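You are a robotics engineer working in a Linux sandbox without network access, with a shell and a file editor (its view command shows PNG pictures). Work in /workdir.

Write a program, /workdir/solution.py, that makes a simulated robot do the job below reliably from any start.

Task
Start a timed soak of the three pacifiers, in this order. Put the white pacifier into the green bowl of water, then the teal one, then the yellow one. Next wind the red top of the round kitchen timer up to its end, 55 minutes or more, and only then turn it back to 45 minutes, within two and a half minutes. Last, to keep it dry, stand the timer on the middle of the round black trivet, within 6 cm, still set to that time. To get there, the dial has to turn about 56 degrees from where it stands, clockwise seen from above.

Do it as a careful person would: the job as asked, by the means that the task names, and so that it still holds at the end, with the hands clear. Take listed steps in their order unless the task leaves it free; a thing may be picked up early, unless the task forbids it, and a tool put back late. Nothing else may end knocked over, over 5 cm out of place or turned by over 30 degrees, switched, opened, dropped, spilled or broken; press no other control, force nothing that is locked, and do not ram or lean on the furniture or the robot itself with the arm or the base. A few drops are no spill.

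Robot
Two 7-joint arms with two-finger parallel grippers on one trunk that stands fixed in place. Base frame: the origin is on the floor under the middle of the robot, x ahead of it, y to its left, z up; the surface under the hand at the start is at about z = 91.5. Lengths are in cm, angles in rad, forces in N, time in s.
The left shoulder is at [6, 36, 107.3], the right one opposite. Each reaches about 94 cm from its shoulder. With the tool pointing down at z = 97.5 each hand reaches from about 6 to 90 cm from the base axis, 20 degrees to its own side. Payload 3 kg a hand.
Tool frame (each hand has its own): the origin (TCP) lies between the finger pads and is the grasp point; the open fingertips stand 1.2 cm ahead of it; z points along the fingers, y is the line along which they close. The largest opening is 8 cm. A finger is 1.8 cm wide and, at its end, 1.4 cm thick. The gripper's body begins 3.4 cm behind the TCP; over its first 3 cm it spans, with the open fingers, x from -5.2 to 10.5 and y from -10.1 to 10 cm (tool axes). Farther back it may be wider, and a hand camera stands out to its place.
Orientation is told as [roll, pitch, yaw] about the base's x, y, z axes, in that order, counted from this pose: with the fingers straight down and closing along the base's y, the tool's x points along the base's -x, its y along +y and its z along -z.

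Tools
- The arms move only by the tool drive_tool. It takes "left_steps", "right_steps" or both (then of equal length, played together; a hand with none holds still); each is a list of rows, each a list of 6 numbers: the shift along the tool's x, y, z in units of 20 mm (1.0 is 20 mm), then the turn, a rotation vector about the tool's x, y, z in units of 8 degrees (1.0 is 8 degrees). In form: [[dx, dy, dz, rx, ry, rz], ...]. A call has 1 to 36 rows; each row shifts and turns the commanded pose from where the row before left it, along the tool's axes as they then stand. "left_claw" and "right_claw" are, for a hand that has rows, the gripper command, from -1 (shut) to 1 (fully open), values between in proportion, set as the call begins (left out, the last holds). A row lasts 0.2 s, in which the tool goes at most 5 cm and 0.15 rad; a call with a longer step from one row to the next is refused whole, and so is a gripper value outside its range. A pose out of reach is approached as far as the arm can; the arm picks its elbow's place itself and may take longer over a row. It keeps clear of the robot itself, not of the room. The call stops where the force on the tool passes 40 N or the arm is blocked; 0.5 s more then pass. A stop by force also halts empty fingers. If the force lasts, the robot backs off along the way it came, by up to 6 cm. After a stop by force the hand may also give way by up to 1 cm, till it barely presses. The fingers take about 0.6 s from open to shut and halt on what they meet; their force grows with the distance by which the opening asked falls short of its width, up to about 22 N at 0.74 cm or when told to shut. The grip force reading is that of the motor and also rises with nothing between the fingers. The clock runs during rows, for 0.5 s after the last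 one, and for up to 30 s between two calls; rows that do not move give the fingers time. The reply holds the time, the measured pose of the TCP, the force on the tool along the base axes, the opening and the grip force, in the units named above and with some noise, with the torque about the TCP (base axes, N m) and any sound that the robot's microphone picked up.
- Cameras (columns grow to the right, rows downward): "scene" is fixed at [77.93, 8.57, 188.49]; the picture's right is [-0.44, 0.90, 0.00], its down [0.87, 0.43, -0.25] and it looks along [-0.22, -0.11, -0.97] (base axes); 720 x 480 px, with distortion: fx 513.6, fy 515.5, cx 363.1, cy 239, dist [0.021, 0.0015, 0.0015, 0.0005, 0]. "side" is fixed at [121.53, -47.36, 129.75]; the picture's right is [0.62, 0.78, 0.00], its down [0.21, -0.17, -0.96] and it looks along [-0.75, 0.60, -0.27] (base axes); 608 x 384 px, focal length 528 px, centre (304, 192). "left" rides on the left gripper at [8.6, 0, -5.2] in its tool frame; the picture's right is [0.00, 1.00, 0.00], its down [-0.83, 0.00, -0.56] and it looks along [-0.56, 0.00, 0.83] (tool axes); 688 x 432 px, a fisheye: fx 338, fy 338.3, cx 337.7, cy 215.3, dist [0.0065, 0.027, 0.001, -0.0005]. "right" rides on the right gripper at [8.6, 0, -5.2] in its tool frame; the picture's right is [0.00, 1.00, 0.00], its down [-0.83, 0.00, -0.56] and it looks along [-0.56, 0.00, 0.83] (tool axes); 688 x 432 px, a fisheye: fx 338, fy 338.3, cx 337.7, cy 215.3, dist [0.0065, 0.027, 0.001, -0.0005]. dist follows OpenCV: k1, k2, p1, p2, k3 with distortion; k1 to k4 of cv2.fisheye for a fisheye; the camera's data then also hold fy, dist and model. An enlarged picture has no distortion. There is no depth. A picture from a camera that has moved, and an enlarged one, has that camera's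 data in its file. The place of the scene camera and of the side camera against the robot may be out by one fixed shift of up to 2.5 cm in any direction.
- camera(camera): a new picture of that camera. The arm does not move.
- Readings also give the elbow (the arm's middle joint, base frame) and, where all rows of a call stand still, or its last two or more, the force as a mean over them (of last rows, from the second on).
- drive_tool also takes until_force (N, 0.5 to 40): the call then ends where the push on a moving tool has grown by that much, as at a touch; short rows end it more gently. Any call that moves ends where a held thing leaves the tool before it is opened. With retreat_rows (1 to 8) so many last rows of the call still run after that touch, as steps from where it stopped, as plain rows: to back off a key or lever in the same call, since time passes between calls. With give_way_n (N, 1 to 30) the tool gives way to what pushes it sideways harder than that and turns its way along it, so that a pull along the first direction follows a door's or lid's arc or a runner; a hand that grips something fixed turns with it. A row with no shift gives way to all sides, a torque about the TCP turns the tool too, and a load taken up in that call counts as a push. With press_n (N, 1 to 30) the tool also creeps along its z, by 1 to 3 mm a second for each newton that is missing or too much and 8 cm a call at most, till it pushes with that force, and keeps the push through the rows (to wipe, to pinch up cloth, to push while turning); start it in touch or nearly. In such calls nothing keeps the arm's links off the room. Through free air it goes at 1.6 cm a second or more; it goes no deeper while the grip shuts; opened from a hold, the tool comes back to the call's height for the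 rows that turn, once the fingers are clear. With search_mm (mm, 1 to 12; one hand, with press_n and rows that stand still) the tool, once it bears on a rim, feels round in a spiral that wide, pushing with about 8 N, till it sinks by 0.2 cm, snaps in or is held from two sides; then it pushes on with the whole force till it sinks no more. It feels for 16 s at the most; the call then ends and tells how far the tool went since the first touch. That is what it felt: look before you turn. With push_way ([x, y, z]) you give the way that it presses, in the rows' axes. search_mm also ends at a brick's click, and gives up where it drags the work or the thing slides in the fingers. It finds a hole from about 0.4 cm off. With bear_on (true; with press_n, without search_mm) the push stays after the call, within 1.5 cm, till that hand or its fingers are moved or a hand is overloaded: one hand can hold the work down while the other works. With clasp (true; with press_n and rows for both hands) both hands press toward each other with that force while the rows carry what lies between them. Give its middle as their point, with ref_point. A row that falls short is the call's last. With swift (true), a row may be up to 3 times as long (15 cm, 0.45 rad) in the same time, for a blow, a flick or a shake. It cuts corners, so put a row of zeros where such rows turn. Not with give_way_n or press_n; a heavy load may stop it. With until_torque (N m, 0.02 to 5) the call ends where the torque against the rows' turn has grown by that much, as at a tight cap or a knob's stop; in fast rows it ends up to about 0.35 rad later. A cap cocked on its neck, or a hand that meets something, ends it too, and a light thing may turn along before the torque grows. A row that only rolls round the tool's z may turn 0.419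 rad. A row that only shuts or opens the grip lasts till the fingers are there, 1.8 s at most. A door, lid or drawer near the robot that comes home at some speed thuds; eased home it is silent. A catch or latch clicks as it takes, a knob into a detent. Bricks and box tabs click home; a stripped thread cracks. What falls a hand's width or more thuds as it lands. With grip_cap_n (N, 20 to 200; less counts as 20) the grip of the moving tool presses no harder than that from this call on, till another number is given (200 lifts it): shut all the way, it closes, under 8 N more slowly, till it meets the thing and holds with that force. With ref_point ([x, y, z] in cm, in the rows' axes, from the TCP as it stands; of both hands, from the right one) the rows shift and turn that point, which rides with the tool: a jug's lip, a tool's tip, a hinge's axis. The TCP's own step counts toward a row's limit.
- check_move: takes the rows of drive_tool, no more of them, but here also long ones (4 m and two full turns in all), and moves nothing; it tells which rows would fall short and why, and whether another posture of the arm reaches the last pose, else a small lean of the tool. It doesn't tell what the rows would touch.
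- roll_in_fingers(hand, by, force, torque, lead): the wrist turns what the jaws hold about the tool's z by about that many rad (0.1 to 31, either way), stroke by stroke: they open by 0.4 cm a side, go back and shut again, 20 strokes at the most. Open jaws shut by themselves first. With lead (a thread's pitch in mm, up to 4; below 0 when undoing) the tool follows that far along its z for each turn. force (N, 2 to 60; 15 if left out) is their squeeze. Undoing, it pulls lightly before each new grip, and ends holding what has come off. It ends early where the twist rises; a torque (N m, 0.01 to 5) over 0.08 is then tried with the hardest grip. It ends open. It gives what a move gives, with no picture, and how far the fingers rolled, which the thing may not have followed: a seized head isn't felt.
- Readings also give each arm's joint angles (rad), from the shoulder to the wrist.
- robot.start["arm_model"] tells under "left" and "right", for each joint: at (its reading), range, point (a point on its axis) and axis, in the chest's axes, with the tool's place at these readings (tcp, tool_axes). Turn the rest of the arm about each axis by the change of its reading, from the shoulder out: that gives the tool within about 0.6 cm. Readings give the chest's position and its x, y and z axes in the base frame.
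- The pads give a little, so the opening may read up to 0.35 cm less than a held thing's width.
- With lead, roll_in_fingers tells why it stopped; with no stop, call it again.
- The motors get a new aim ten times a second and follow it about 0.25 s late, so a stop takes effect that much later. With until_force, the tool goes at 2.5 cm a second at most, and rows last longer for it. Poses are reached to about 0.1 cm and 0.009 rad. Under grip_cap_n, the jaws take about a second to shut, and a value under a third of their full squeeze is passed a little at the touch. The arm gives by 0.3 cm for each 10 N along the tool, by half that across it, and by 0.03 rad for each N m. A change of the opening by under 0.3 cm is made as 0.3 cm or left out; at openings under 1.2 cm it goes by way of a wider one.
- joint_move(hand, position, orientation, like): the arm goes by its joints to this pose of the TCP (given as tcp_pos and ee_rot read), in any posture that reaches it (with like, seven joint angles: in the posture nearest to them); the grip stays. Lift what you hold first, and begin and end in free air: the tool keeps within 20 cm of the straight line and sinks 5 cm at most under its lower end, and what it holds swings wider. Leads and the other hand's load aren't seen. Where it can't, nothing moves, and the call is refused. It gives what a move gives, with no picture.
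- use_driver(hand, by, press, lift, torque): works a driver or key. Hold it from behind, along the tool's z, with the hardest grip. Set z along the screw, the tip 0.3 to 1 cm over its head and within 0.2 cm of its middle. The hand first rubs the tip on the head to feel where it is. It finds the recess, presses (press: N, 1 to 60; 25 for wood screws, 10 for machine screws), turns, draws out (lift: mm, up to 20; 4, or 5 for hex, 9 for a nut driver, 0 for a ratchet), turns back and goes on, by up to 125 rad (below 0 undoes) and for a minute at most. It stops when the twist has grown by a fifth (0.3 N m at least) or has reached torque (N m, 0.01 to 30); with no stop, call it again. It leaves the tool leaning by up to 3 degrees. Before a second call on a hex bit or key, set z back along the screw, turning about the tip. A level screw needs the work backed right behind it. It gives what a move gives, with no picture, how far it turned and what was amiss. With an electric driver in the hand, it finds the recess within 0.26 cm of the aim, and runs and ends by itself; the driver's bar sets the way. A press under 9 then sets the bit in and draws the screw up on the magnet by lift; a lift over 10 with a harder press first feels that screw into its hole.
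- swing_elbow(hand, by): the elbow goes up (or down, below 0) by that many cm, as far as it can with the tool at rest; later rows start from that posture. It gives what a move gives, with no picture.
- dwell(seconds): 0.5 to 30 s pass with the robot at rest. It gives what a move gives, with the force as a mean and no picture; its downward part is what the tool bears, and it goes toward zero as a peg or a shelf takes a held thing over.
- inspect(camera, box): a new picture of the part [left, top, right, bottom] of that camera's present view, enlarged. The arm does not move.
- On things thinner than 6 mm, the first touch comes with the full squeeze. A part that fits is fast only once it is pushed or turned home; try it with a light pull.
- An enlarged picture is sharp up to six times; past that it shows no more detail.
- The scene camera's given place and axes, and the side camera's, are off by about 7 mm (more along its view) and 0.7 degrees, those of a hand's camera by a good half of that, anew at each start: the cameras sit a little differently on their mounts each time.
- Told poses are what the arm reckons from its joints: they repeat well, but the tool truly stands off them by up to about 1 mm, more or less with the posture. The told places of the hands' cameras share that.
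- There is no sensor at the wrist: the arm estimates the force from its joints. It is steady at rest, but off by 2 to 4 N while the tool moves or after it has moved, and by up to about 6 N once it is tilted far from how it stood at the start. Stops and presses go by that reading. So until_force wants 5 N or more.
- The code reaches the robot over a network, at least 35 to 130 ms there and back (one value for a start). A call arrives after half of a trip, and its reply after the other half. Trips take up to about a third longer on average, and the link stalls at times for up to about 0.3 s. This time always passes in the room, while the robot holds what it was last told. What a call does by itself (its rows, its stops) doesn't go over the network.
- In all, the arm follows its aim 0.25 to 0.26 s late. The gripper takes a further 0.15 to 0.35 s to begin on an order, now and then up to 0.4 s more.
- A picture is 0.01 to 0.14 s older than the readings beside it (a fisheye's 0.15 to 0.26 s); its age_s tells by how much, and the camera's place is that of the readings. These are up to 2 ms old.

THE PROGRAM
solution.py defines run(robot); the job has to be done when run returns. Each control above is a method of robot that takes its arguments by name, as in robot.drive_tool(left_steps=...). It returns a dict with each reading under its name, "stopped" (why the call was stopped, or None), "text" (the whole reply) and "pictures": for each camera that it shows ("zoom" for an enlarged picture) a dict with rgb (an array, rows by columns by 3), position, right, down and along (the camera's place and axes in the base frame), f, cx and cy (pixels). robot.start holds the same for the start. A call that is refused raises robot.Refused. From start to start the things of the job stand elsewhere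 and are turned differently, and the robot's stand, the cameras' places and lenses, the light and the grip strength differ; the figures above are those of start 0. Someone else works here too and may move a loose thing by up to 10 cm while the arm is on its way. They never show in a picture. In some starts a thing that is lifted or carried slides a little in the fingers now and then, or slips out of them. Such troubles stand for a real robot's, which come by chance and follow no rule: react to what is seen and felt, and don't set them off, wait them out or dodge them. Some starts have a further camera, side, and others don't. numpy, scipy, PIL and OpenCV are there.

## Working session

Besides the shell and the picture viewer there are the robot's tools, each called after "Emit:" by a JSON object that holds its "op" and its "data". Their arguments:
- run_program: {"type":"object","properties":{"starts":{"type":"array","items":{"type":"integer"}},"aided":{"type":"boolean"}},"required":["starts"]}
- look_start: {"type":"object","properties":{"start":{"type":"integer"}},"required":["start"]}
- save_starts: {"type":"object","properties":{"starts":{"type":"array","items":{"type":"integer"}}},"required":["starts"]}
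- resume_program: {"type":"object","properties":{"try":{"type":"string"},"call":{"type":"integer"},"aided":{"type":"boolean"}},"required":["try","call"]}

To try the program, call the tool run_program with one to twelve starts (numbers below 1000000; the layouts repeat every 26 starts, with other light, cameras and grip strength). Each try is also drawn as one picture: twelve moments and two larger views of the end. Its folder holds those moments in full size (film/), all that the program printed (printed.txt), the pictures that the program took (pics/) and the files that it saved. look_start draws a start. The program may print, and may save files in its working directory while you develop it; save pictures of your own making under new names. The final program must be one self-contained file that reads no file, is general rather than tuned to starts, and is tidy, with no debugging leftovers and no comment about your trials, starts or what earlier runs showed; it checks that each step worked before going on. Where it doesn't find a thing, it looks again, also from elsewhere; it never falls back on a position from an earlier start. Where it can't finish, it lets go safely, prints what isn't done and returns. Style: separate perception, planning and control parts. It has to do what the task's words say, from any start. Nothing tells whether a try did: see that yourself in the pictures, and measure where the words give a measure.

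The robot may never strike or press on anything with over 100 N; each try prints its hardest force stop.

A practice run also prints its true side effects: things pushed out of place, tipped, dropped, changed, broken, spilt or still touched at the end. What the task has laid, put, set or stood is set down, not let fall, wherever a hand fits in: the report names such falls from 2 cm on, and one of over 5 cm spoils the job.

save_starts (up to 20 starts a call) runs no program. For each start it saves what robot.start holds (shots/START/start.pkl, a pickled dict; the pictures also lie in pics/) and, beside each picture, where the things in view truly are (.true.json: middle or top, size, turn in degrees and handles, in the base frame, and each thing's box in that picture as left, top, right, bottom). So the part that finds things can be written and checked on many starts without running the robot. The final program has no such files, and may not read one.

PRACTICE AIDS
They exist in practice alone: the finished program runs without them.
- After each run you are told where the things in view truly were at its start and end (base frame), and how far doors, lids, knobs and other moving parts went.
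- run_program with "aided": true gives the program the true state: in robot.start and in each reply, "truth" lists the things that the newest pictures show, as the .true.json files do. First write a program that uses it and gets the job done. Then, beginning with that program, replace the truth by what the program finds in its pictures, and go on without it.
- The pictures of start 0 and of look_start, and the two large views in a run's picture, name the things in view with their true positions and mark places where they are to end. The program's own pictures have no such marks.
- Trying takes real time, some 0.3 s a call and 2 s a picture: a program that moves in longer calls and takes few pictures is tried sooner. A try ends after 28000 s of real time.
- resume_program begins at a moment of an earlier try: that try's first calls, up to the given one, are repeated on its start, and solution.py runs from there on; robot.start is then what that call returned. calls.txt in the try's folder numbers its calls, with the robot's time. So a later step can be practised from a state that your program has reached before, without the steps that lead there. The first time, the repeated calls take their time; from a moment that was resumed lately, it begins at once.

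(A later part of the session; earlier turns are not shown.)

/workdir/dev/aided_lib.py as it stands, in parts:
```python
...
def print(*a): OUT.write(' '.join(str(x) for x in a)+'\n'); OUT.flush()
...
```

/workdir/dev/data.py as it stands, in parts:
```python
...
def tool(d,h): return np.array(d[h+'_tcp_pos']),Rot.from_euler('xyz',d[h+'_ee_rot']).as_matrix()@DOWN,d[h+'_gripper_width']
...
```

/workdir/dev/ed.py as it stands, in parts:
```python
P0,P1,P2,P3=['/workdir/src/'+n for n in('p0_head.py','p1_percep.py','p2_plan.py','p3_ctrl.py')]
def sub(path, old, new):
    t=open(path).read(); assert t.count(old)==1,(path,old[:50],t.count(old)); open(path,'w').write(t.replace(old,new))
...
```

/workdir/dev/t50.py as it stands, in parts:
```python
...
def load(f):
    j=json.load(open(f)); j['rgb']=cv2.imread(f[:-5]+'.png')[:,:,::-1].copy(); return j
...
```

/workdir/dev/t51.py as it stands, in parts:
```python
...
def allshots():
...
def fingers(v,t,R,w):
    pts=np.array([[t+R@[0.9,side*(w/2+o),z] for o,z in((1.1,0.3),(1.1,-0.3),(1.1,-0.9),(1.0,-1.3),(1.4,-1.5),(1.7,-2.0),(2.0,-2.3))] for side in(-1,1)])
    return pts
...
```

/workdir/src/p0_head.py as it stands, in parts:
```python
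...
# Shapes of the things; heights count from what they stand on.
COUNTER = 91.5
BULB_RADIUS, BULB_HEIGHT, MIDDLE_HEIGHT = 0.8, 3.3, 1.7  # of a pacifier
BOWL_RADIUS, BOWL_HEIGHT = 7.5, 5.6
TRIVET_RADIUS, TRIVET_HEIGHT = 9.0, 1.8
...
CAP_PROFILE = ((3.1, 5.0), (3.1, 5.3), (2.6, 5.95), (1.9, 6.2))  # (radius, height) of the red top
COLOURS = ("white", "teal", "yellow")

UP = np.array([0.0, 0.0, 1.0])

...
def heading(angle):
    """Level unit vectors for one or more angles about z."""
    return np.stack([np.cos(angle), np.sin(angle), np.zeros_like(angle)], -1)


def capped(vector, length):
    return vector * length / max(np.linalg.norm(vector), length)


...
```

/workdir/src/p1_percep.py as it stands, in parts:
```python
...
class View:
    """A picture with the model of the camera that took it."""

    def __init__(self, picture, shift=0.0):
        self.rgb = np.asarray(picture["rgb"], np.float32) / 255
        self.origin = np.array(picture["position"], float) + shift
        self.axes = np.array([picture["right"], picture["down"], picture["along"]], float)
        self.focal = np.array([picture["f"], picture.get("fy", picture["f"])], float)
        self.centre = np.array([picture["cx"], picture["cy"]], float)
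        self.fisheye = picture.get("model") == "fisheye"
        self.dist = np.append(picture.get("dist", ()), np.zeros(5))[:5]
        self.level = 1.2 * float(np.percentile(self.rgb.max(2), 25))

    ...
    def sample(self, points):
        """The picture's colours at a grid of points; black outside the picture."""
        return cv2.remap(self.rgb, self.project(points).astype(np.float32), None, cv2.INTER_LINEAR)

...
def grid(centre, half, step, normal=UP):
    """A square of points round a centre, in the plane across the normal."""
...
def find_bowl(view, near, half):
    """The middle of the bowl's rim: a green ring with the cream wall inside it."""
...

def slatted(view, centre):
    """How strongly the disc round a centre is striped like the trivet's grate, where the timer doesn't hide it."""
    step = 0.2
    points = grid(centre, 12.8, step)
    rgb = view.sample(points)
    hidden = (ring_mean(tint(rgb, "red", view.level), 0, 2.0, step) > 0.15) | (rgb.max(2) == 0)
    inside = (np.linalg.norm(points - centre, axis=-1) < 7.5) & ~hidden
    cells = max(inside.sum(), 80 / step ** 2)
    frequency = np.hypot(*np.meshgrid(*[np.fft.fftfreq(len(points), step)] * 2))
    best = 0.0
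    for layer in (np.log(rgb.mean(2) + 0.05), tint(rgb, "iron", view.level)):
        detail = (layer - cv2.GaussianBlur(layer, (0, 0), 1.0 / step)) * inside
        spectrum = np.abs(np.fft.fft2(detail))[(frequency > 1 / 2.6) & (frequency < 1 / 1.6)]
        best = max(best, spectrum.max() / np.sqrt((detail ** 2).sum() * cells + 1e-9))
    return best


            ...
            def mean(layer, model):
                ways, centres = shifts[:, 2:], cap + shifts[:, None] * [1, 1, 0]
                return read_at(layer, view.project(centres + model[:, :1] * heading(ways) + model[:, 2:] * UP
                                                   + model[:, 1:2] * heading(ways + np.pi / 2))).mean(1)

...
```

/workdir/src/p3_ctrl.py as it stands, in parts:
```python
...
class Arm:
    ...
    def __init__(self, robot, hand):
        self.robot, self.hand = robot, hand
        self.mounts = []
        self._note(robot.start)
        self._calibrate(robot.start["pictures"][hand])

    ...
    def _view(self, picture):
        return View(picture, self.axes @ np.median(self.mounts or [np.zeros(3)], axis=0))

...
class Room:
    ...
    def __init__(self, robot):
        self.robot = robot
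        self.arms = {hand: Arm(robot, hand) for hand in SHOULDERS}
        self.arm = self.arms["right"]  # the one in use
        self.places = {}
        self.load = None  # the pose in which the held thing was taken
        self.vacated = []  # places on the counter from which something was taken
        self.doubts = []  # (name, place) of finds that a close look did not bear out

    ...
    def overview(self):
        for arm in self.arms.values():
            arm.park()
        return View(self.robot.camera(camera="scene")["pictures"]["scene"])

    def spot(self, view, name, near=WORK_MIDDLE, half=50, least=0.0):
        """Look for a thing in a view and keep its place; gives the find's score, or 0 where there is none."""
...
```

```bash
cd /workdir && cat src/p2_plan.py; cat dev/t51.py dev/t53.py dev/lib.py; cat src/dev_tail.py
```

```text
# ---------------------------------------------------------------------------
# Planning
# ---------------------------------------------------------------------------

DOWN = np.diag([-1.0, 1.0, -1.0])  # the tool's axes with the fingers straight down
SHOULDERS = {"left": np.array([6.0, 36.0, 107.3]), "right": np.array([6.0, -36.0, 107.3])}
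YAW_RANGE = {"left": (-3.4, 1.83), "right": (-1.83, 3.4)}  # counted from the way the arm points
EASY_STRETCH, FULL_STRETCH = 70.3, 71.3
LEANS = np.arange(0, 0.81, 0.05)
OUTLINES = {"bowl": (BOWL_RADIUS, BOWL_HEIGHT), "timer": (TIMER_RADIUS, TIMER_HEIGHT),
            "trivet": (TRIVET_RADIUS, TRIVET_HEIGHT), **dict.fromkeys(COLOURS, (2.6, 4.2))}
WORK_MIDDLE = (72.0, 0.0)  # of the part of the counter that the arms reach
SURVEY_PLACES = np.array([(60, -10, 0), (80, -10, 0), (70, -35, 0), (60, 12, 0), (80, 12, 0), (70, 35, 0)], float)

DIAL_GRIP_HEIGHT = 5.0

# Two ways to take a pacifier, with the openings on the way down and just before the touch:
# a standing one is pinched by its bulb, a fallen one is clasped as a whole.
Grip = namedtuple("Grip", "wide snug")
PINCH, CLASP = Grip(4.0, 2.1), Grip(8.0, 5.4)


class Pose(namedtuple("Pose", "hand place yaw lean")):
    """A pose of one hand's TCP. The camera lies opposite to the yaw; a lean raises it."""

    @property
    def axes(self):
        cy, sy, cl, sl = np.cos(self.yaw), np.sin(self.yaw), np.cos(self.lean), np.sin(self.lean)
        return np.array([[cy * cl, -sy, cy * sl], [sy * cl, cy, sy * sl], [-sl, 0, cl]]) @ DOWN

    @property
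    def stretch(self):
        """How far the wrist is from the shoulder."""
        along = self.axes[:, 2]
        wrist = self.place - 20.7 * along - SHOULDERS[self.hand]
        return np.hypot(np.linalg.norm(np.cross(wrist, along)) - 8.8, wrist @ along)

    def shifted(self, by):
        return self._replace(place=self.place + by)

    def at_z(self, z):
        return self._replace(place=at_height(self.place, z))

    def within_reach(self, stretch=EASY_STRETCH):
        """This pose, drawn toward the shoulder as far as is needed to reach it."""
        pose, inward = self, -heading(bearing(self.hand, self.place))
        for _ in range(80):
            if pose.stretch <= stretch:
                break
            pose = pose.shifted((pose.stretch - stretch + 0.02) * inward)
        return pose

    def way_to(self, goal, pace):
        """Poses on the straight way to a goal, pace cm apart; the arm is never stretched out flat."""
        shift, turn, tilt = goal.place - self.place, goal.yaw - self.yaw, goal.lean - self.lean
        count = int(max(np.linalg.norm(shift) / pace, np.hypot(turn, tilt) / 0.13)) + 1
        return [Pose(self.hand, self.place + share * shift, self.yaw + share * turn, self.lean + share * tilt)
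                .within_reach(FULL_STRETCH + 0.1) for share in np.arange(1, count + 1) / count]


def bearing(hand, place):
    return float(np.arctan2(*(place - SHOULDERS[hand])[1::-1]))


def yaw_limits(hand, place):
    return bearing(hand, place) + np.array(YAW_RANGE[hand])


def unwrapped(hand, place, yaw):
    """A yaw, counted from the middle of the wrist's range without a full turn."""
    middle = yaw_limits(hand, place).mean()
    return float(middle + wrap(yaw - middle))


def nearest_yaw(hand, place, wish):
    """The yaw within the wrist's range that is nearest to a wished one."""
    return float(np.clip(unwrapped(hand, place, wish), *yaw_limits(hand, place)))


def outward_yaw(hand, place):
    """The yaw at which a lean lengthens the reach."""
    return nearest_yaw(hand, place, bearing(hand, place) + np.pi)


def nearest_hand(place):
    return min(SHOULDERS, key=lambda hand: apart(SHOULDERS[hand], place))


def reaches_into(hand, bowl):
    return apart(SHOULDERS[hand], bowl) < 88


def in_workspace(place):
    return apart(SHOULDERS[nearest_hand(place)], place) < 97 and place[0] > 45 and abs(place[1]) < 50


def hand_points(opening):
    """Points on the gripper's underside, on the boxes at its sides and on its fingers, in tool axes."""
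    body = [(x, y, -3.4) for x in (-2, 2) for y in np.arange(-10, 10.1, 2)]
    boxes = [(x, y, -4.6) for x in (-5.2, 5, 8, 10.5) for y in (-2, 2)]
    fingers = [(x, side * (opening / 2 + out), z) for x in (-1, 1) for side in (-1, 1)
               for out, z in ((0.2, 1.2), (1.4, 1.2), (1.5, -0.6), (2.6, -2.0))]
    return np.array(body + boxes + fingers)


def crowding(pose, points, things):
    """How deep the hand would come into a margin round the things, taken as upright cylinders."""
    points = pose.place + points @ pose.axes.T
    depth = 0.0
    for name, place in things.items():
        radius, height = OUTLINES[name]
        inside = radius + 0.8 - np.hypot(*(points - place).T[:2])
        depth = max(depth, np.minimum(inside, COUNTER + height + 0.5 - points[:, 2]).max())
    return depth


def strain(pose, lift):
    """A cost for reaching a pose and the one lifted over it; infinite where the arm is too short.

    A lean with a folded arm costs too: it brings tool and forearm into line, where the wrist may flip.
    """
    stretch = max(pose.stretch, pose.shifted(lift * UP).stretch)
    if stretch > FULL_STRETCH:
        return np.inf
    return 2 * max(stretch - EASY_STRETCH, 0) + 6 * max(pose.lean - (stretch - 35) / 50, 0)


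def cheapest(poses, cost):
    """The pose of least cost with that cost; (None, inf) where none is possible."""
    best, least = None, np.inf
    for pose in poses:
        value = cost(pose)
        if value < least:
            best, least = pose, value
    return best, least


def postures(hand, place, leans):
    """Poses at a place over the wrist's range of yaw."""
    low, high = yaw_limits(hand, place)
    return [Pose(hand, place, yaw, lean) for lean in leans for yaw in np.linspace(low, high, 21)]


def plan_grasp(hand, aim, grip, things, missed):
    """How to take a pacifier at its bulb or its middle, by choice with the given hand and not as missed before."""
    points = hand_points(grip.wide)
    if grip == PINCH:
        poses = [pose.shifted(-0.55 * pose.axes[:, 2]) for each in SHOULDERS for pose in postures(each, aim, LEANS)]
    else:
        poses = [pose.at_z(COUNTER + height + 0.6 * abs(pose.lean)) for each in SHOULDERS
                 for pose in postures(each, aim, np.append(LEANS, -0.2)) for height in (1.55, 2.1, 2.6, 3.0)]

    def cost(pose):
        depth = crowding(pose, points, things)
        return (strain(pose, 7.5) + (2 * depth if depth < 1.0 else np.inf) + 0.6 * pose.place[2]
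                + abs(pose.lean - 0.2) + 0.15 * abs(pose.yaw - outward_yaw(pose.hand, aim))
                + 0.4 * (pose.hand != hand) + 6 * (not reaches_into(pose.hand, things["bowl"]))
                + 1.5 * sum(miss.hand == pose.hand and abs(miss.yaw - pose.yaw) < 0.4 for miss in missed))

    return cheapest(poses, cost)[0]


def plan_release(hand, bowl, clutter, blocked, lean, opening):
    """Where to let go in the bowl of what was taken with a lean: off the wall, the clutter and the blocked poses."""
    spots = [at_height(bowl, COUNTER + 4.7) + radius * heading(angle)
             for radius in (0.8, 1.8, 2.5, 3.2) for angle in np.arange(16) * np.pi / 8]

    def cost(pose):
        offset, finger = pose.place - bowl, (opening / 2 + 2.6) * pose.axes[:, 1]
        foot = offset - 2.5 * (pose.lean - lean) * heading(pose.yaw)
        covered = np.sum(np.linalg.norm(clutter - foot[:2], axis=-1) < 2.3) * CLUTTER_STEP ** 2
        span = max(apart(offset, finger), apart(offset, -finger))
        return (strain(pose, 6.5) + abs(pose.lean - lean) + 3 * max(pose.lean - 0.5, 0)
                + 0.5 * covered + (np.hypot(*foot[:2]) - 2.3) ** 2 + 4 * max(span - 6.4, 0)
                + 1.5 * sum(apart(pose.place, other.place) < 1.5 for other in blocked))

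    return cheapest([Pose(hand, spot, outward_yaw(hand, spot), each) for spot in spots for each in LEANS], cost)[0]


def plan_timer_carry(source, target, things, facing):
    """The poses to take the timer and to set it down, with the same hand and lean so that it stays upright.

    It is taken with the camera toward facing; at the target the camera trails over the way just passed.
    """
    points = hand_points(8.0)
    onward = np.arctan2(*(target - source)[1::-1]) if apart(source, target) > 8 else facing + np.pi
    best, least = None, np.inf

    def choose(hand, foot, lean, lift, wish):
        return cheapest(postures(hand, foot + DIAL_GRIP_HEIGHT * UP, [lean]), lambda pose: (
            strain(pose, lift) + 0.02 * pose.stretch + 2 * crowding(pose, points, things)
            + 0.3 * abs(wrap(pose.yaw - wish))))

    for hand in SHOULDERS:
        for lean in LEANS[LEANS < 0.66]:
            take, take_cost = choose(hand, source, lean, 3.5, facing + np.pi)
            put, put_cost = choose(hand, target, lean, 2.0, onward)
            if take_cost + put_cost + 4 * lean < least:
                best, least = (take, put), take_cost + put_cost + 4 * lean
    return best


def plan_upright(middle, way, things):
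    """The poses to take the toppled timer across its top and to set it down there, so near upright that it settles."""
    points = hand_points(8.0)
    aim = middle + 1.3 * heading(way) + 0.4 * UP

    def cost(pose, wish):
        return strain(pose, 4.5) + 2 * crowding(pose, points, things) + 0.3 * abs(wrap(pose.yaw - wish))

    takes = [Pose(hand, aim, nearest_yaw(hand, aim, way + np.pi), lean)
             for hand in SHOULDERS for lean in (-0.45, -0.3, -0.15)]
    take, _ = cheapest([pose for pose in takes if abs(wrap(pose.yaw - way - np.pi)) < 0.2],
                       lambda pose: cost(pose, way + np.pi) + 3 * pose.lean)
    if take is None:
        return None
    put, _ = cheapest(postures(take.hand, at_height(middle, COUNTER + 5.4), [take.lean + 1.2]),
                      lambda pose: cost(pose, take.yaw) + 0.1 * abs(pose.yaw - take.yaw))
    return put and (take, put)


def winding_hand(foot, trivet):
    """The hand that reaches the timer's top from straight above, by choice the one nearer to the trivet."""
    hands = [hand for hand in SHOULDERS if Pose(hand, foot + 8 * UP, 0.0, 0.0).stretch < FULL_STRETCH - 0.4]
    return min(hands, key=lambda hand: apart(SHOULDERS[hand], trivet), default=None)


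def stroke_yaw(hand, foot, turn, wish):
    """The yaw, near a wished one, from which the wrist has room for a clockwise turn."""
    low, high = yaw_limits(hand, foot)
    return float(np.clip(wish, low + max(turn, 0), high + min(turn, 0)))


def reading_pose(hand, foot, facing, height):
    """A pose with the camera on one side of the timer, looking down on its scale at 45 degrees."""
    yaw = nearest_yaw(hand, foot, facing + np.pi)
    place = foot + (height + 3.6) * heading(facing) + 8.6 * heading(yaw) + height * UP
    return Pose(hand, place, yaw, 0.0).within_reach()


def survey_pose(hand, place):
    """A pose with the camera looking straight down on a place from well above."""
    return Pose(hand, at_height(place, COUNTER + 22), outward_yaw(hand, place), 0.45).within_reach()


def parking_pose(hand, yaw):
    """A pose beside the work, out of the scene camera's way, with little turning from a yaw."""
    return Pose(hand, SHOULDERS[hand] * [1, 1.06, 1] + [35, 0, 17], float(np.clip(yaw, -1.5, 1.5)), 0.0)


def free_spot(spots, things, usable):
    """Of places where something stood before, the usable one with the most room round it."""
    def room(spot):
        return min(apart(spot, place) - OUTLINES[name][0] for name, place in things.items())

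    spots = [at_height(spot, COUNTER) for spot in spots]
    return max((spot for spot in spots if room(spot) > 5 and usable(spot)), key=room, default=None)


from lib import *
import os,json
def allshots():
    for s in sorted(int(x) for x in os.listdir('/workdir/shots')):
        d=pickle.load(open(f'/workdir/shots/{s}/start.pkl','rb'))
        T={}; vis={}
        for c in d['pictures']:
            for t in json.load(open(f'/workdir/shots/{s}/pics/000_{c}.true.json'))['things']:
                if 'centre' in t: T.setdefault(t['name'],{})[tuple(t['centre'])]=t; vis.setdefault(c,set()).add(tuple(t['centre']))
        k={n:list(v.values())[0] for n,v in T.items()}
        ps=sorted(T['pacifier'].values(),key=lambda t:t['centre'][1])
        if len(ps)==3:
            for n,t in zip(('yellow','white','teal'),ps): k[n]=t
        yield s,d,k,vis
def fingers(v,t,R,w):
    pts=np.array([[t+R@[0.9,side*(w/2+o),z] for o,z in((1.1,0.3),(1.1,-0.3),(1.1,-0.9),(1.0,-1.3),(1.4,-1.5),(1.7,-2.0),(2.0,-2.3))] for side in(-1,1)])
    return pts
if __name__=='__main__':
    ims=[];lab=[]
    for s,d,k,vis in allshots():
        if s in(0,22,1003,1010,1050,1070):
            for h in('right',):
                t,R,w=tool(d,h); e=mount_error(View(d['pictures'][h]),t,R,w); v=View(d['pictures'][h],R@e)
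                im=bgr(v.rgb)
                for p in v.project(fingers(v,t,R,w)).reshape(-1,2): cv2.circle(im,(int(p[0]),int(p[1])),2,(0,0,255),-1)
                ims.append(im[260:]); lab.append(str(s))
    montage(ims,'m1.png',2,0.85,lab)
import pickle,numpy as np
np.set_printoptions(precision=3,suppress=True)
R=pickle.load(open('C.pkl','rb'))
ch=lambda x: np.log(x[[0,2]]/x[1])
for cam in('left','right','scene'):
    Q=[r for r in R if r['cam']==cam and np.isfinite(r['sh'][0]) and r['sh'].min()>.25]
    sh=np.array([ch(r['sh']) for r in Q]); f=np.array([ch(r['f']) for r in Q]); w=np.array([r['wood'][[0,2]] for r in Q]); te=np.array([ch(r['te']) for r in Q])
    rs=lambda x: 1.48*np.median(np.abs(x-np.median(x,0)),0)
    print(cam,len(Q))
    for n,x in(('shield',sh),('finger',f),('wood',w),('teat',te),('sh-f',sh-f),('sh-w',sh-w),('te-f',te-f),('te-w',te-w)):
        if np.isfinite(x).all(): print('  ',n,'med',np.median(x,0),'sd',rs(x),'min',x.min(0),'max',x.max(0))
    print('   low',[(r['s'],round(r['sc'],2)) for r in Q if r['sc']<.55])
    print('   warmest',[(Q[i]['s'],*np.round(sh[i],2).tolist()) for i in np.argsort(sh[:,1]-sh[:,0])[:6]])
    print('   coolest',[(Q[i]['s'],*np.round(sh[i],2).tolist()) for i in np.argsort(sh[:,0]-sh[:,1])[:4]])
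    print('   level',np.percentile([r['level'] for r in Q],[0,10,50,90,100]))
for r in R:
    if r['s']==22: print(r['cam'],ch(r['f']),r['wood'][[0,2]],ch(r['sh']),ch(r['te']))
import sys
sys.path.insert(0,'/workdir/dev')
exec(open('/workdir/src/p0_head.py').read()+open('/workdir/src/p1_percep.py').read())
from data import *
from mont import montage
def views(pat='005'):
    for name,L in logs(pat):
        err={}
        for l in L:
            h=l['cam']
            if h=='scene': yield name,l,View(l['pic']); continue
            t,R,w=tool(l['last'],h)
            if h not in err: err[h]=mount_error(View(l['pic']),t,R,w)
            yield name,l,View(l['pic'],R@err[h])
def bgr(x): return (np.clip(x,0,1)*255).astype(np.uint8)[:,:,::-1].copy() if x.ndim==3 else cv2.cvtColor((np.clip(x,0,1)*255).astype(np.uint8),cv2.COLOR_GRAY2BGR)
import pickle
def pics(d):
    P=pickle.load(open(f'/workdir/runs/{d}/pics.pkl','rb'))
    for p in P: p['pic']['rgb']=cv2.imdecode(p['pic']['rgb'],1)
    return P
def tr(p,name):
    for t in p['truth'] or []:
        if t['name']==name: return t


# ---- development logging
import pickle, traceback, time as _time
_LOG = open("log.txt", "w"); _PICS = []; _STATE = {"t": 0.0, "last": None}
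def log(*a): _LOG.write(" ".join(str(x) for x in a) + "\n"); _LOG.flush()
def _f(x):
    if isinstance(x, Pose): return f"<{x.hand[0]} {_f(x.place)} y{x.yaw:.2f} l{x.lean:.2f}>"
    if isinstance(x, Sighting): return f"S({_f(x.bulb)} m{_f(x.middle)} {x.score:.2f})"
    if isinstance(x, np.ndarray): return "[" + " ".join(f"{v:.2f}" for v in x.ravel()[:6]) + "]"
    if isinstance(x, (float, np.floating)): return f"{x:.2f}"
    if isinstance(x, (list, tuple)): return "(" + ", ".join(_f(v) for v in x[:4]) + ")"
    if isinstance(x, (View, dict, Room, Soak, Timer)) or callable(x): return ""
    if isinstance(x, Arm): return x.hand[0]
    return str(x)
def _trace(owner, name, before=False):
    fn = getattr(owner, name) if owner else globals()[name]
    def wrapped(*a, **k):
        args = " ".join(s for s in [_f(x) for x in a] + [f"{n}={_f(v)}" for n, v in k.items()] if s)
        if before: log(f"{_STATE['t']:.1f} >> {name} {args}")
        r = fn(*a, **k)
        extra = f" at {_f(a[0].pose)} w{a[0].opening}" + ("" if r or "touch" in k else " " + str(_STATE["last"][a[0].hand + "_joint angles"])) if owner is Arm and name in ("move", "press_and_roll") and (not r or "touch" in k) else ""
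        if not (name == "move" and not extra) and not (before and r is None): log(f"{_STATE['t']:.1f} {name} {args} -> {_f(r)}{extra}")
        return r
    setattr(owner, name, wrapped) if owner else globals().__setitem__(name, wrapped)
for _n in ("mount_error", "find", "sight_pacifier", "plan_grasp", "bowl_holds", "fit_cap", "read_dial", "find_toppled", "plan_upright"): _trace(None, _n)
for _n in ("move", "grip", "press_and_roll"): _trace(Arm, _n)
for _o, _n in ((Room, "search"), (Soak, "put_in"), (Soak, "_pick"), (Soak, "_release_in_bowl"), (Soak, "_lies_in_bowl"), (Room, "unload"), (Timer, "set"), (Timer, "read"), (Timer, "_stroke"), (Timer, "_carry"), (Timer, "_find_again"), (Timer, "_set_upright")): _trace(_o, _n, True)
class _Proxy:
    def __init__(s, r): s.r = r; s.Refused = r.Refused; s.start = r.start; s.n = 0; _STATE["last"] = r.start
    def __getattr__(s, name):
        def call(**k):
            hook = globals().get("_hook")
            rep = hook(s.r, name, k) if hook else getattr(s.r, name)(**k); s.n += 1
            if "left_tcp_pos" in rep: _STATE["t"] = rep["time"]; _STATE["last"] = {a: b for a, b in rep.items() if a not in ("pictures", "truth", "text")}
            if rep.get("stopped"): log("   STOP call", s.n, rep["stopped"][:70], rep["left_force"], rep["right_force"])
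            for l in rep["text"].split("\n"):
                if "sound" in l or "heard" in l: log("   SOUND", l)
            for cam, p in rep.get("pictures", {}).items():
                q = dict(p); q["rgb"] = cv2.imencode(".png", np.ascontiguousarray(p["rgb"]))[1]
                _PICS.append(dict(cam=cam, pic=q, truth=rep.get("truth"), last={a: b for a, b in _STATE["last"].items() if a not in ("pictures", "truth", "text")}, call=s.n))
                d = [t["now"] for t in rep.get("truth") or [] if t["name"] == "dial"]
                log(f"   pic{len(_PICS) - 1} call{s.n} {cam}", f"dial {d[0] / 6:.2f}" if d and cam == "zoom" else "", " ".join(f"{t['name'][:3]}{t['centre']}t{t['tilt']}" for t in rep.get("truth") or [] if t["name"] == "pacifier" and t["tilt"] > 8 and t["centre"][2] < 94.2 or t["name"] == "kitchen timer" and t["tilt"] > 2))
            return rep
        return call
_run = run
def run(robot):
    try: _run(_Proxy(robot))
    except Exception: log(traceback.format_exc()); raise
    finally: log("END", _STATE["t"], "cpu", round(_time.process_time(), 1)); pickle.dump(_PICS, open("pics.pkl", "wb"))
```

```bash
cd /workdir/dev && cat t52.py && cat > t54.py <<'EOF'
from t51 import *
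np.set_printoptions(precision=3,suppress=True)
R=pickle.load(open('C.pkl','rb'))
SH={(r['s'],r['cam']):r for r in R}
ch=lambda x: np.log(x[...,[0,2]]/x[...,1:2])
out=[]
for s,d,k,vis in allshots():
    V={c:View(d['pictures'][c]) for c in('scene','left','right')}
    pts=grid(np.array([66,0,COUNTER]),24,1.0)
    S={c:V[c].sample(pts) for c in V}
    ok=np.all([S[c].min(2)>0.05 for c in V],0)&np.all([S[c].max(2)<0.97 for c in V],0)
    W={c:np.median(ch(S[c][ok]),0) for c in V}
    mid=np.median(list(W.values()),0)
    for c in V:
        r=SH.get((s,c))
        if r and np.isfinite(r['sh'][0]) and r['sh'].min()>.25:
            out.append((s,c,ok.sum(),ch(r['sh']),W[c],mid,ch(r['te'])))
rs=lambda x: 1.48*np.median(np.abs(x-np.median(x,0)),0)
for cam in('scene','left','right'):
    Q=[o for o in out if o[1]==cam]
    sh=np.array([o[3] for o in Q]);w=np.array([o[4] for o in Q]);m=np.array([o[5] for o in Q]);te=np.array([o[6] for o in Q])
    print(cam,len(Q),min(o[2] for o in Q))
    for n,x in(('sh',sh),('w',w),('w-m',w-m),('sh-w',sh-w),('sh-(w-m)',sh-w+m),('te',te),('te-(w-m)',te-w+m),('te-w',te-w)):
        print('  ',n,'med',np.median(x,0),'rsd',rs(x),'sd',x.std(0),'min',x.min(0),'max',x.max(0))
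for o in out:
    if o[0] in(22,1035,1023): print(o)
EOF
python3 t54.py
```

```text
from t51 import *
rows=[]
for s,d,k,vis in allshots():
    for cam in('left','right','scene'):
        if cam=='scene': v=View(d['pictures'][cam]); f=np.full(3,np.nan); e=np.zeros(3)
        else:
            t,R,w=tool(d,cam); e=mount_error(View(d['pictures'][cam]),t,R,w)
            if e is None: print('no mount',s,cam); continue
            e=R@e; v=View(d['pictures'][cam],e); f=np.median(v.sample(fingers(v,t,R,w)).reshape(-1,3),0)
        g=grid(np.array([75,-5,COUNTER]),18,.5); rgb=v.sample(g).reshape(-1,3); rgb=rgb[rgb.max(1)>0.02]
        lc=np.log(rgb+.02); wood=np.median(lc-lc[:,1:2],0); woodv=np.median(rgb.max(1))
        sh=te=np.full(3,np.nan); sc=np.nan
        if 'white' in k and tuple(k['white']['centre']) in vis[cam]:
            c=teat(k['white']); 
            near=v.sample(grid(at_height(c,COUNTER+2.3),3.0,.1)).reshape(-1,3)
            mn=near.min(1); top=near[mn>np.percentile(mn,88)]; sh=np.median(top,0)
            r=[x for x in find(v,'white',c,3) if apart(x[0],c)<3]; sc=r[0][1] if r else 0
            if cam!='scene': te=np.median(v.sample(grid(c,.3,.1)).reshape(-1,3),0)
        rows.append(dict(s=s,cam=cam,f=f,wood=wood,woodv=woodv,sh=sh,te=te,sc=sc,e=e,level=v.level))
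pickle.dump(rows,open('C.pkl','wb'))
scene 120 1586
   sh med [ 0.065 -0.11 ] rsd [0.039 0.035] sd [0.037 0.039] min [-0.019 -0.198] max [ 0.156 -0.005]
   w med [ 0.291 -0.303] rsd [0.066 0.051] sd [0.066 0.049] min [ 0.194 -0.501] max [ 0.529 -0.208]
   w-m med [-0.002  0.011] rsd [0.023 0.016] sd [0.044 0.029] min [-0.177 -0.097] max [0.128 0.107]
   sh-w med [-0.235  0.196] rsd [0.062 0.037] sd [0.056 0.036] min [-0.409  0.132] max [-0.125  0.304]
   sh-(w-m) med [ 0.081 -0.127] rsd [0.054 0.035] sd [0.051 0.039] min [-0.019 -0.237] max [ 0.214 -0.027]
   te med [nan nan] rsd [nan nan] sd [nan nan] min [nan nan] max [nan nan]
   te-(w-m) med [nan nan] rsd [nan nan] sd [nan nan] min [nan nan] max [nan nan]
   te-w med [nan nan] rsd [nan nan] sd [nan nan] min [nan nan] max [nan nan]
left 120 1586
   sh med [ 0.065 -0.112] rsd [0.031 0.034] sd [0.033 0.035] min [-0.006 -0.208] max [ 0.144 -0.005]
   w med [ 0.315 -0.317] rsd [0.07  0.033] sd [0.065 0.045] min [ 0.136 -0.445] max [ 0.461 -0.195]
   w-m med [0. 0.] rsd [0.013 0.   ] sd [0.035 0.026] min [-0.134 -0.069] max [0.095 0.131]
   sh-w med [-0.263  0.198] rsd [0.058 0.033] sd [0.057 0.035] min [-0.417  0.115] max [-0.12   0.328]
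   sh-(w-m) med [ 0.07  -0.126] rsd [0.039 0.031] sd [0.044 0.039] min [-0.03  -0.235] max [0.223 0.006]
   te med [ 0.336 -0.709] rsd [0.035 0.042] sd [0.035 0.051] min [ 0.229 -0.831] max [ 0.422 -0.556]
   te-(w-m) med [ 0.339 -0.717] rsd [0.04 0.04] sd [0.047 0.052] min [ 0.199 -0.869] max [ 0.507 -0.59 ]
   te-w med [ 0.013 -0.397] rsd [0.069 0.05 ] sd [0.063 0.046] min [-0.125 -0.534] max [ 0.159 -0.26 ]
right 120 1586
   sh med [ 0.067 -0.12 ] rsd [0.036 0.037] sd [0.041 0.039] min [-0.037 -0.213] max [ 0.254 -0.015]
   w med [ 0.376 -0.36 ] rsd [0.088 0.054] sd [0.085 0.056] min [ 0.159 -0.511] max [ 0.6 -0.2]
   w-m med [ 0.02  -0.036] rsd [0.036 0.047] sd [0.047 0.041] min [-0.132 -0.186] max [0.194 0.038]
   sh-w med [-0.318  0.246] rsd [0.069 0.053] sd [0.073 0.046] min [-0.437  0.143] max [-0.117  0.367]
   sh-(w-m) med [ 0.038 -0.073] rsd [0.041 0.038] sd [0.046 0.047] min [-0.146 -0.229] max [0.174 0.037]
   te med [ 0.318 -0.702] rsd [0.038 0.047] sd [0.058 0.056] min [ 0.113 -0.839] max [ 0.537 -0.477]
   te-(w-m) med [ 0.288 -0.667] rsd [0.047 0.047] sd [0.059 0.057] min [ 0.032 -0.804] max [ 0.433 -0.474]
   te-w med [-0.067 -0.339] rsd [0.068 0.056] sd [0.08  0.058] min [-0.286 -0.488] max [ 0.148 -0.131]
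(22, 'scene', np.int64(1608), array([ 0.107, -0.104], dtype=float32), array([ 0.3  , -0.271], dtype=float32), array([ 0.407, -0.318], dtype=float32), array([nan, nan]))
(22, 'left', np.int64(1608), array([ 0.124, -0.118], dtype=float32), array([ 0.407, -0.318], dtype=float32), array([ 0.407, -0.318], dtype=float32), array([ 0.392, -0.728], dtype=float32))
(22, 'right', np.int64(1608), array([ 0.254, -0.213], dtype=float32), array([ 0.6  , -0.504], dtype=float32), array([ 0.407, -0.318], dtype=float32), array([ 0.537, -0.839], dtype=float32))
(1023, 'scene', np.int64(1814), array([ 0.075, -0.068], dtype=float32), array([ 0.259, -0.208], dtype=float32), array([ 0.314, -0.217], dtype=float32), array([nan, nan]))
(1023, 'left', np.int64(1814), array([ 0.036, -0.041], dtype=float32), array([ 0.314, -0.217], dtype=float32), array([ 0.314, -0.217], dtype=float32), array([ 0.28 , -0.593], dtype=float32))
(1023, 'right', np.int64(1814), array([ 0.077, -0.072], dtype=float32), array([ 0.406, -0.311], dtype=float32), array([ 0.314, -0.217], dtype=float32), array([ 0.332, -0.703], dtype=float32))
(1035, 'scene', np.int64(1999), array([ 0.141, -0.124], dtype=float32), array([ 0.471, -0.354], dtype=float32), array([ 0.471, -0.354], dtype=float32), array([nan, nan]))
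(1035, 'left', np.int64(1999), array([ 0.095, -0.053], dtype=float32), array([ 0.386, -0.223], dtype=float32), array([ 0.471, -0.354], dtype=float32), array([ 0.331, -0.608], dtype=float32))
(1035, 'right', np.int64(1999), array([ 0.178, -0.157], dtype=float32), array([ 0.532, -0.417], dtype=float32), array([ 0.471, -0.354], dtype=float32), array([ 0.431, -0.775], dtype=float32))
```

```bash
cd /workdir/dev && cat > t55.py <<'EOF'
from t51 import *
np.set_printoptions(precision=3,suppress=True)
R=pickle.load(open('C.pkl','rb'))
SH={(r['s'],r['cam']):r for r in R}
ch=lambda x: np.log(x[...,[0,2]]/x[...,1:2])
out=[]
for s,d,k,vis in allshots():
    for c in('left','right'):
        r=SH.get((s,c))
        if not(r and np.isfinite(r['sh'][0]) and r['sh'].min()>.25): continue
        t,Rm,w=tool(d,c); v=View(d['pictures'][c],r['e'])
        rgb=v.rgb.reshape(-1,3)[::7]; rgb=rgb[(rgb.min(1)>.05)&(rgb.max(1)<.97)]
        whole=np.median(ch(rgb),0)
        g=v.sample(grid(np.array([66,0,COUNTER]),24,1.0)).reshape(-1,3); g=g[(g.min(1)>.05)&(g.max(1)<.97)]
        cc=ch(rgb); neutral=(np.abs(cc[:,0]-cc[:,1]-.1)<.35)&(np.abs(cc.sum(1))<.25)
        F=v.sample(fingers(v,t,Rm,w))
        out.append(dict(s=s,c=c,sh=ch(r['sh']),te=ch(r['te']),f=ch(r['f']),whole=whole,wood=np.median(ch(g),0),neu=np.median(cc[neutral],0),fv=r['f'].max()))
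pickle.dump(out,open('D.pkl','wb'))
A=lambda n: np.array([o[n] for o in out])
sh=A('sh')
print('sh',sh.mean(0),sh.std(0),'fv',np.percentile(A('fv'),[0,10,50,90,100]))
for names in(['f'],['whole'],['wood'],['neu'],['f','whole'],['f','wood'],['f','neu'],['neu','wood'],['f','wood','neu']):
    res=[];co=[]
    for j in(0,1):
        X=np.column_stack([A(n)[:,j]-A(n)[:,j].mean() for n in names]+[np.ones(len(out))]); b=np.linalg.lstsq(X,sh[:,j],rcond=None)[0]
        res.append(sh[:,j]-X@b); co.append(b)
    res=np.array(res).T
    i=[i for i,o in enumerate(out) if o['s']==22 and o['c']=='right'][0]
    print(names,[A(n).mean(0) for n in names],'sd',res.std(0),'min',res.min(0),'max',res.max(0),'22:',res[i],co)
EOF
python3 t55.py
```

```text
sh [ 0.066 -0.114] [0.037 0.037] fv [0.379 0.553 0.635 0.733 0.886]
['f'] [array([ 0.046, -0.062], dtype=float32)] sd [0.035 0.034] min [-0.091 -0.087] max [0.136 0.133] 22: [ 0.136 -0.087] [array([0.332, 0.066]), array([ 0.348, -0.114])]
['whole'] [array([ 0.243, -0.298], dtype=float32)] sd [0.032 0.029] min [-0.102 -0.073] max [0.108 0.122] 22: [ 0.108 -0.055] [array([0.403, 0.066]), array([ 0.551, -0.114])]
['wood'] [array([ 0.316, -0.331], dtype=float32)] sd [0.033 0.03 ] min [-0.095 -0.078] max [0.144 0.111] 22: [ 0.144 -0.056] [array([0.238, 0.066]), array([ 0.444, -0.114])]
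['neu'] [array([ 0.105, -0.13 ], dtype=float32)] sd [0.034 0.036] min [-0.101 -0.101] max [0.123 0.116] 22: [ 0.123 -0.101] [array([0.561, 0.066]), array([ 0.281, -0.114])]
['f', 'whole'] [array([ 0.046, -0.062], dtype=float32), array([ 0.243, -0.298], dtype=float32)] sd [0.031 0.029] min [-0.106 -0.073] max [0.099 0.118] 22: [ 0.099 -0.054] [array([0.127, 0.349, 0.066]), array([-0.072,  0.597, -0.114])]
['f', 'wood'] [array([ 0.046, -0.062], dtype=float32), array([ 0.316, -0.331], dtype=float32)] sd [0.031 0.03 ] min [-0.099 -0.078] max [0.117 0.113] 22: [ 0.117 -0.056] [array([0.218, 0.2  , 0.066]), array([ 0.04 ,  0.425, -0.114])]
['f', 'neu'] [array([ 0.046, -0.062], dtype=float32), array([ 0.105, -0.13 ], dtype=float32)] sd [0.034 0.034] min [-0.099 -0.087] max [0.123 0.133] 22: [ 0.123 -0.087] [array([0.169, 0.334, 0.066]), array([ 0.345,  0.007, -0.114])]
['neu', 'wood'] [array([ 0.105, -0.13 ], dtype=float32), array([ 0.316, -0.331], dtype=float32)] sd [0.031 0.029] min [-0.108 -0.074] max [0.108 0.116] 22: [ 0.108 -0.058] [array([0.373, 0.199, 0.066]), array([ 0.218,  0.435, -0.114])]
['f', 'wood', 'neu'] [array([ 0.046, -0.062], dtype=float32), array([ 0.316, -0.331], dtype=float32), array([ 0.105, -0.13 ], dtype=float32)] sd [0.031 0.029] min [-0.106 -0.072] max [0.108 0.112] 22: [ 0.108 -0.058] [array([0.108, 0.195, 0.232, 0.066]), array([-0.085,  0.472,  0.28 , -0.114])]
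```

```bash
cd /workdir/dev && cat > t56.py <<'EOF'
from t51 import *
import time
np.set_printoptions(precision=3,suppress=True)
R=pickle.load(open('C.pkl','rb'))
SH={(r['s'],r['cam']):r for r in R}
ch=lambda x: np.log(x[...,[0,2]]/x[...,1:2])
out=[]
for s,d,k,vis in allshots():
    if s==0: print(list(k))
    for c in('left','right','scene'):
        r=SH.get((s,c))
        if not(r and np.isfinite(r['sh'][0]) and r['sh'].min()>.25): continue
        v=View(d['pictures'][c],r['e'])
        g=v.sample(grid(np.array([72,0,COUNTER+3]),30,.25)).reshape(-1,3); g=g[g.min(1)>.05]
        mn=g.min(1); top=g[mn>np.percentile(mn,99)]
        top2=g[mn>np.percentile(mn,99.8)]
        b=find_bowl(v,(72,0),30)
        bw=gr=np.full(2,np.nan)
        if b and b[0][1]>.25:
            P=grid(b[0][0],7.5,.15); rgb=v.sample(P); rr=np.linalg.norm(P-b[0][0],axis=-1)
            x=rgb[(rr<6.6)&(rr>5.5)]; x=x[x.min(1)>.05]; bw=np.median(ch(x),0)
            x=rgb[(rr<4)]; x=x[x.min(1)>.05]; gr=np.median(ch(x),0)
        out.append(dict(s=s,c=c,sh=ch(r['sh']),top=np.median(ch(top),0),top2=np.median(ch(top2),0),wall=bw,water=gr))
pickle.dump(out,open('E.pkl','wb'))
for cam in('left','right','scene'):
  for n in('top','top2','wall','water'):
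    Q=[o for o in out if o['c']==cam and np.isfinite(o[n][0])]
    sh=np.array([o['sh'] for o in Q]); x=np.array([o[n] for o in Q]); r=sh-x; r-=r.mean(0)
    print(cam,n,len(Q),'mean',x.mean(0),'sd',x.std(0),'res',r.std(0),r.min(0),r.max(0),[r[i] for i,o in enumerate(Q) if o['s']==22])
EOF
python3 t56.py
```

```text
['pacifier', 'cereal bowl', 'dial', 'kitchen timer', 'bottle teat', 'muffin box lid', 'trivet', 'muffin', 'baby bottle', 'muffin box', 'paper towel', 'yellow', 'white', 'teal']
left top 120 mean [ 0.051 -0.126] sd [0.029 0.039] res [0.028 0.025] [-0.066 -0.106] [0.127 0.044] [array([ 0.029, -0.033], dtype=float32)]
left top2 120 mean [ 0.028 -0.081] sd [0.028 0.045] res [0.031 0.036] [-0.043 -0.092] [0.107 0.077] [array([ 0.062, -0.024], dtype=float32)]
left wall 114 mean [ 0.063 -0.15 ] sd [0.03  0.036] res [0.028 0.023] [-0.089 -0.085] [0.051 0.074] [array([ 0.033, -0.021], dtype=float32)]
left water 114 mean [ 0.061 -0.152] sd [0.03  0.036] res [0.029 0.026] [-0.118 -0.117] [0.032 0.12 ] [array([ 0.023, -0.   ], dtype=float32)]
right top 120 mean [ 0.053 -0.134] sd [0.035 0.04 ] res [0.024 0.028] [-0.047 -0.099] [0.097 0.077] [array([ 0.035, -0.023], dtype=float32)]
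right top2 120 mean [ 0.03  -0.082] sd [0.032 0.049] res [0.033 0.047] [-0.039 -0.172] [0.141 0.068] [array([ 0.044, -0.046], dtype=float32)]
right wall 120 mean [ 0.067 -0.156] sd [0.036 0.034] res [0.022 0.021] [-0.091 -0.043] [0.042 0.093] [array([ 0.021, -0.019], dtype=float32)]
right water 120 mean [ 0.054 -0.152] sd [0.035 0.034] res [0.025 0.021] [-0.114 -0.032] [0.029 0.106] [array([ 0.018, -0.01 ], dtype=float32)]
scene top 120 mean [ 0.037 -0.085] sd [0.036 0.057] res [0.037 0.055] [-0.068 -0.121] [0.106 0.111] [array([ 0.072, -0.098], dtype=float32)]
scene top2 120 mean [ 0.026 -0.061] sd [0.034 0.047] res [0.035 0.043] [-0.041 -0.098] [0.098 0.08 ] [array([ 0.06 , -0.069], dtype=float32)]
scene wall 120 mean [ 0.069 -0.166] sd [0.029 0.032] res [0.029 0.025] [-0.086 -0.033] [0.047 0.098] [array([ 0.035, -0.027], dtype=float32)]
scene water 120 mean [ 0.056 -0.153] sd [0.03  0.033] res [0.027 0.025] [-0.083 -0.065] [0.069 0.102] [array([ 0.023, -0.012], dtype=float32)]
```

```bash
cd /workdir && cp -r src src_bak4 && cat dev/ed.py dev/t50.py && python3 - <<'EOF'
import sys; sys.path.insert(0,'/workdir/dev')
from ed import *
sub(P1,'''    def __init__(self, picture, shift=0.0):
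        self.rgb = np.asarray(picture["rgb"], np.float32) / 255
''','''    def __init__(self, picture, shift=0.0, gains=1.0):
        self.rgb = np.minimum(np.asarray(picture["rgb"]) / 255 * gains, 1).astype(np.float32)
''')
sub(P1,'''def slatted(view, centre):''','''def colour_gains(view):
    """Gains for red, green and blue that take a strong cast out of a camera, judged by the bowl's cream wall."""
    for bowl, _ in find_bowl(view, WORK_MIDDLE, 35):
        wall = view.sample(bowl + np.linspace(5.5, 6.6, 6)[:, None, None] * heading(np.arange(0, 6.3, 0.1)))
        cast = np.median(np.log(wall[wall.min(2) > 0.05] / BOWL_CREAM), axis=0)
        cast -= cast.mean()
        return np.exp(capped(cast, 0.04) - cast)
    return 1.0


def slatted(view, centre):''')
sub(P0,'''COLOURS = ("white", "teal", "yellow")
''','''COLOURS = ("white", "teal", "yellow")
BOWL_CREAM = (1.07, 1.0, 0.855)  # shares of red, green and blue in the colour of its inner wall
''')
sub(P0,'''COUNTER = 91.5
''','''COUNTER = 91.5
WORK_MIDDLE = (72.0, 0.0)  # of the part of the counter that the arms reach
''')
sub(P2,'''WORK_MIDDLE = (72.0, 0.0)  # of the part of the counter that the arms reach
''','')
sub(P3,'''        self.mounts = []
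''','''        self.mounts = []
        self.gains = colour_gains(View(robot.start["pictures"][hand]))
''')
sub(P3,'''np.median(self.mounts or [np.zeros(3)], axis=0))''','''np.median(self.mounts or [np.zeros(3)], axis=0), self.gains)''')
sub(P3,'''        self.places = {}
''','''        self.gains = colour_gains(View(robot.start["pictures"]["scene"]))
        self.places = {}
''')
sub(P3,'''["pictures"]["scene"])

    def spot''','''["pictures"]["scene"], gains=self.gains)

    def spot''')
EOF
diff -r src src_bak4; ls runs/022 | head -20; ls runs | tail -15
```

```text
P0,P1,P2,P3=['/workdir/src/'+n for n in('p0_head.py','p1_percep.py','p2_plan.py','p3_ctrl.py')]
def sub(path, old, new):
    t=open(path).read(); assert t.count(old)==1,(path,old[:50],t.count(old)); open(path,'w').write(t.replace(old,new))
def between(path, a, b, new):
    t=open(path).read(); i=t.index(a); j=t.index(b,i); open(path,'w').write(t[:i]+new+t[j:])
from lib import *
import json,glob,os
def load(f):
    j=json.load(open(f)); j['rgb']=cv2.imread(f[:-5]+'.png')[:,:,::-1].copy(); return j
if __name__=='__main__':
  ims=[];lab=[]
  c=np.array([65,-13.9,94.8])
  for f in sorted(glob.glob('/workdir/runs/022_start22/pics/*.json')):
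    if 'side' in f: continue
    v=View(load(f)); px=v.project(c)
    if not(0<px[0]<v.rgb.shape[1] and 0<px[1]<v.rgb.shape[0]): continue
    r=find(v,'white',c,30)
    hsv=cv2.cvtColor(v.sample(grid(c,.3,.1)),cv2.COLOR_RGB2HSV).reshape(-1,3).mean(0)
    print(os.path.basename(f),'level %.2f'%v.level,np.round(hsv,2),[(np.round(p[:2]).tolist(),round(s,2)) for p,s in r])
    rgb=v.sample(grid(c,5,.06)); ims+= [bgr(rgb),bgr(np.stack([tint(rgb,'teat',v.level),tint(rgb,'white',v.level),tint(rgb,'yellow',v.level)],-1))]; lab+=[os.path.basename(f)[:9],'']
  montage(ims[:32],'m1.png',8,0.85,lab)
diff -r src/p0_head.py src_bak4/p0_head.py
14d13
< WORK_MIDDLE = (72.0, 0.0)  # of the part of the counter that the arms reach
21d19
< BOWL_CREAM = (1.07, 1.0, 0.855)  # shares of red, green and blue in the colour of its inner wall
diff -r src/p1_percep.py src_bak4/p1_percep.py
14,15c14,15
<     def __init__(self, picture, shift=0.0, gains=1.0):
<         self.rgb = np.minimum(np.asarray(picture["rgb"]) / 255 * gains, 1).astype(np.float32)
---
>     def __init__(self, picture, shift=0.0):
>         self.rgb = np.asarray(picture["rgb"], np.float32) / 255
176,185d175
< 
< 
< def colour_gains(view):
<     """Gains for red, green and blue that take a strong cast out of a camera, judged by the bowl's cream wall."""
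<     for bowl, _ in find_bowl(view, WORK_MIDDLE, 35):
<         wall = view.sample(bowl + np.linspace(5.5, 6.6, 6)[:, None, None] * heading(np.arange(0, 6.3, 0.1)))
<         cast = np.median(np.log(wall[wall.min(2) > 0.05] / BOWL_CREAM), axis=0)
<         cast -= cast.mean()
<         return np.exp(capped(cast, 0.04) - cast)
<     return 1.0
diff -r src/p2_plan.py src_bak4/p2_plan.py
11a12
> WORK_MIDDLE = (72.0, 0.0)  # of the part of the counter that the arms reach
diff -r src/p3_ctrl.py src_bak4/p3_ctrl.py
20d19
<         self.gains = colour_gains(View(robot.start["pictures"][hand]))
39c38
<         return View(picture, self.axes @ np.median(self.mounts or [np.zeros(3)], axis=0), self.gains)
---
>         return View(picture, self.axes @ np.median(self.mounts or [np.zeros(3)], axis=0))
137d135
<         self.gains = colour_gains(View(robot.start["pictures"]["scene"]))
171c169
<         return View(self.robot.camera(camera="scene")["pictures"]["scene"], gains=self.gains)
---
>         return View(self.robot.camera(camera="scene")["pictures"]["scene"])
020_start9
021_start12
021_start13
021_start6
021_start9
022_start104
022_start107
022_start111
022_start116
022_start20
022_start21
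022_start22
022_start23
022_start24
022_start25ls: cannot access 'runs/022': No such file or directory
```

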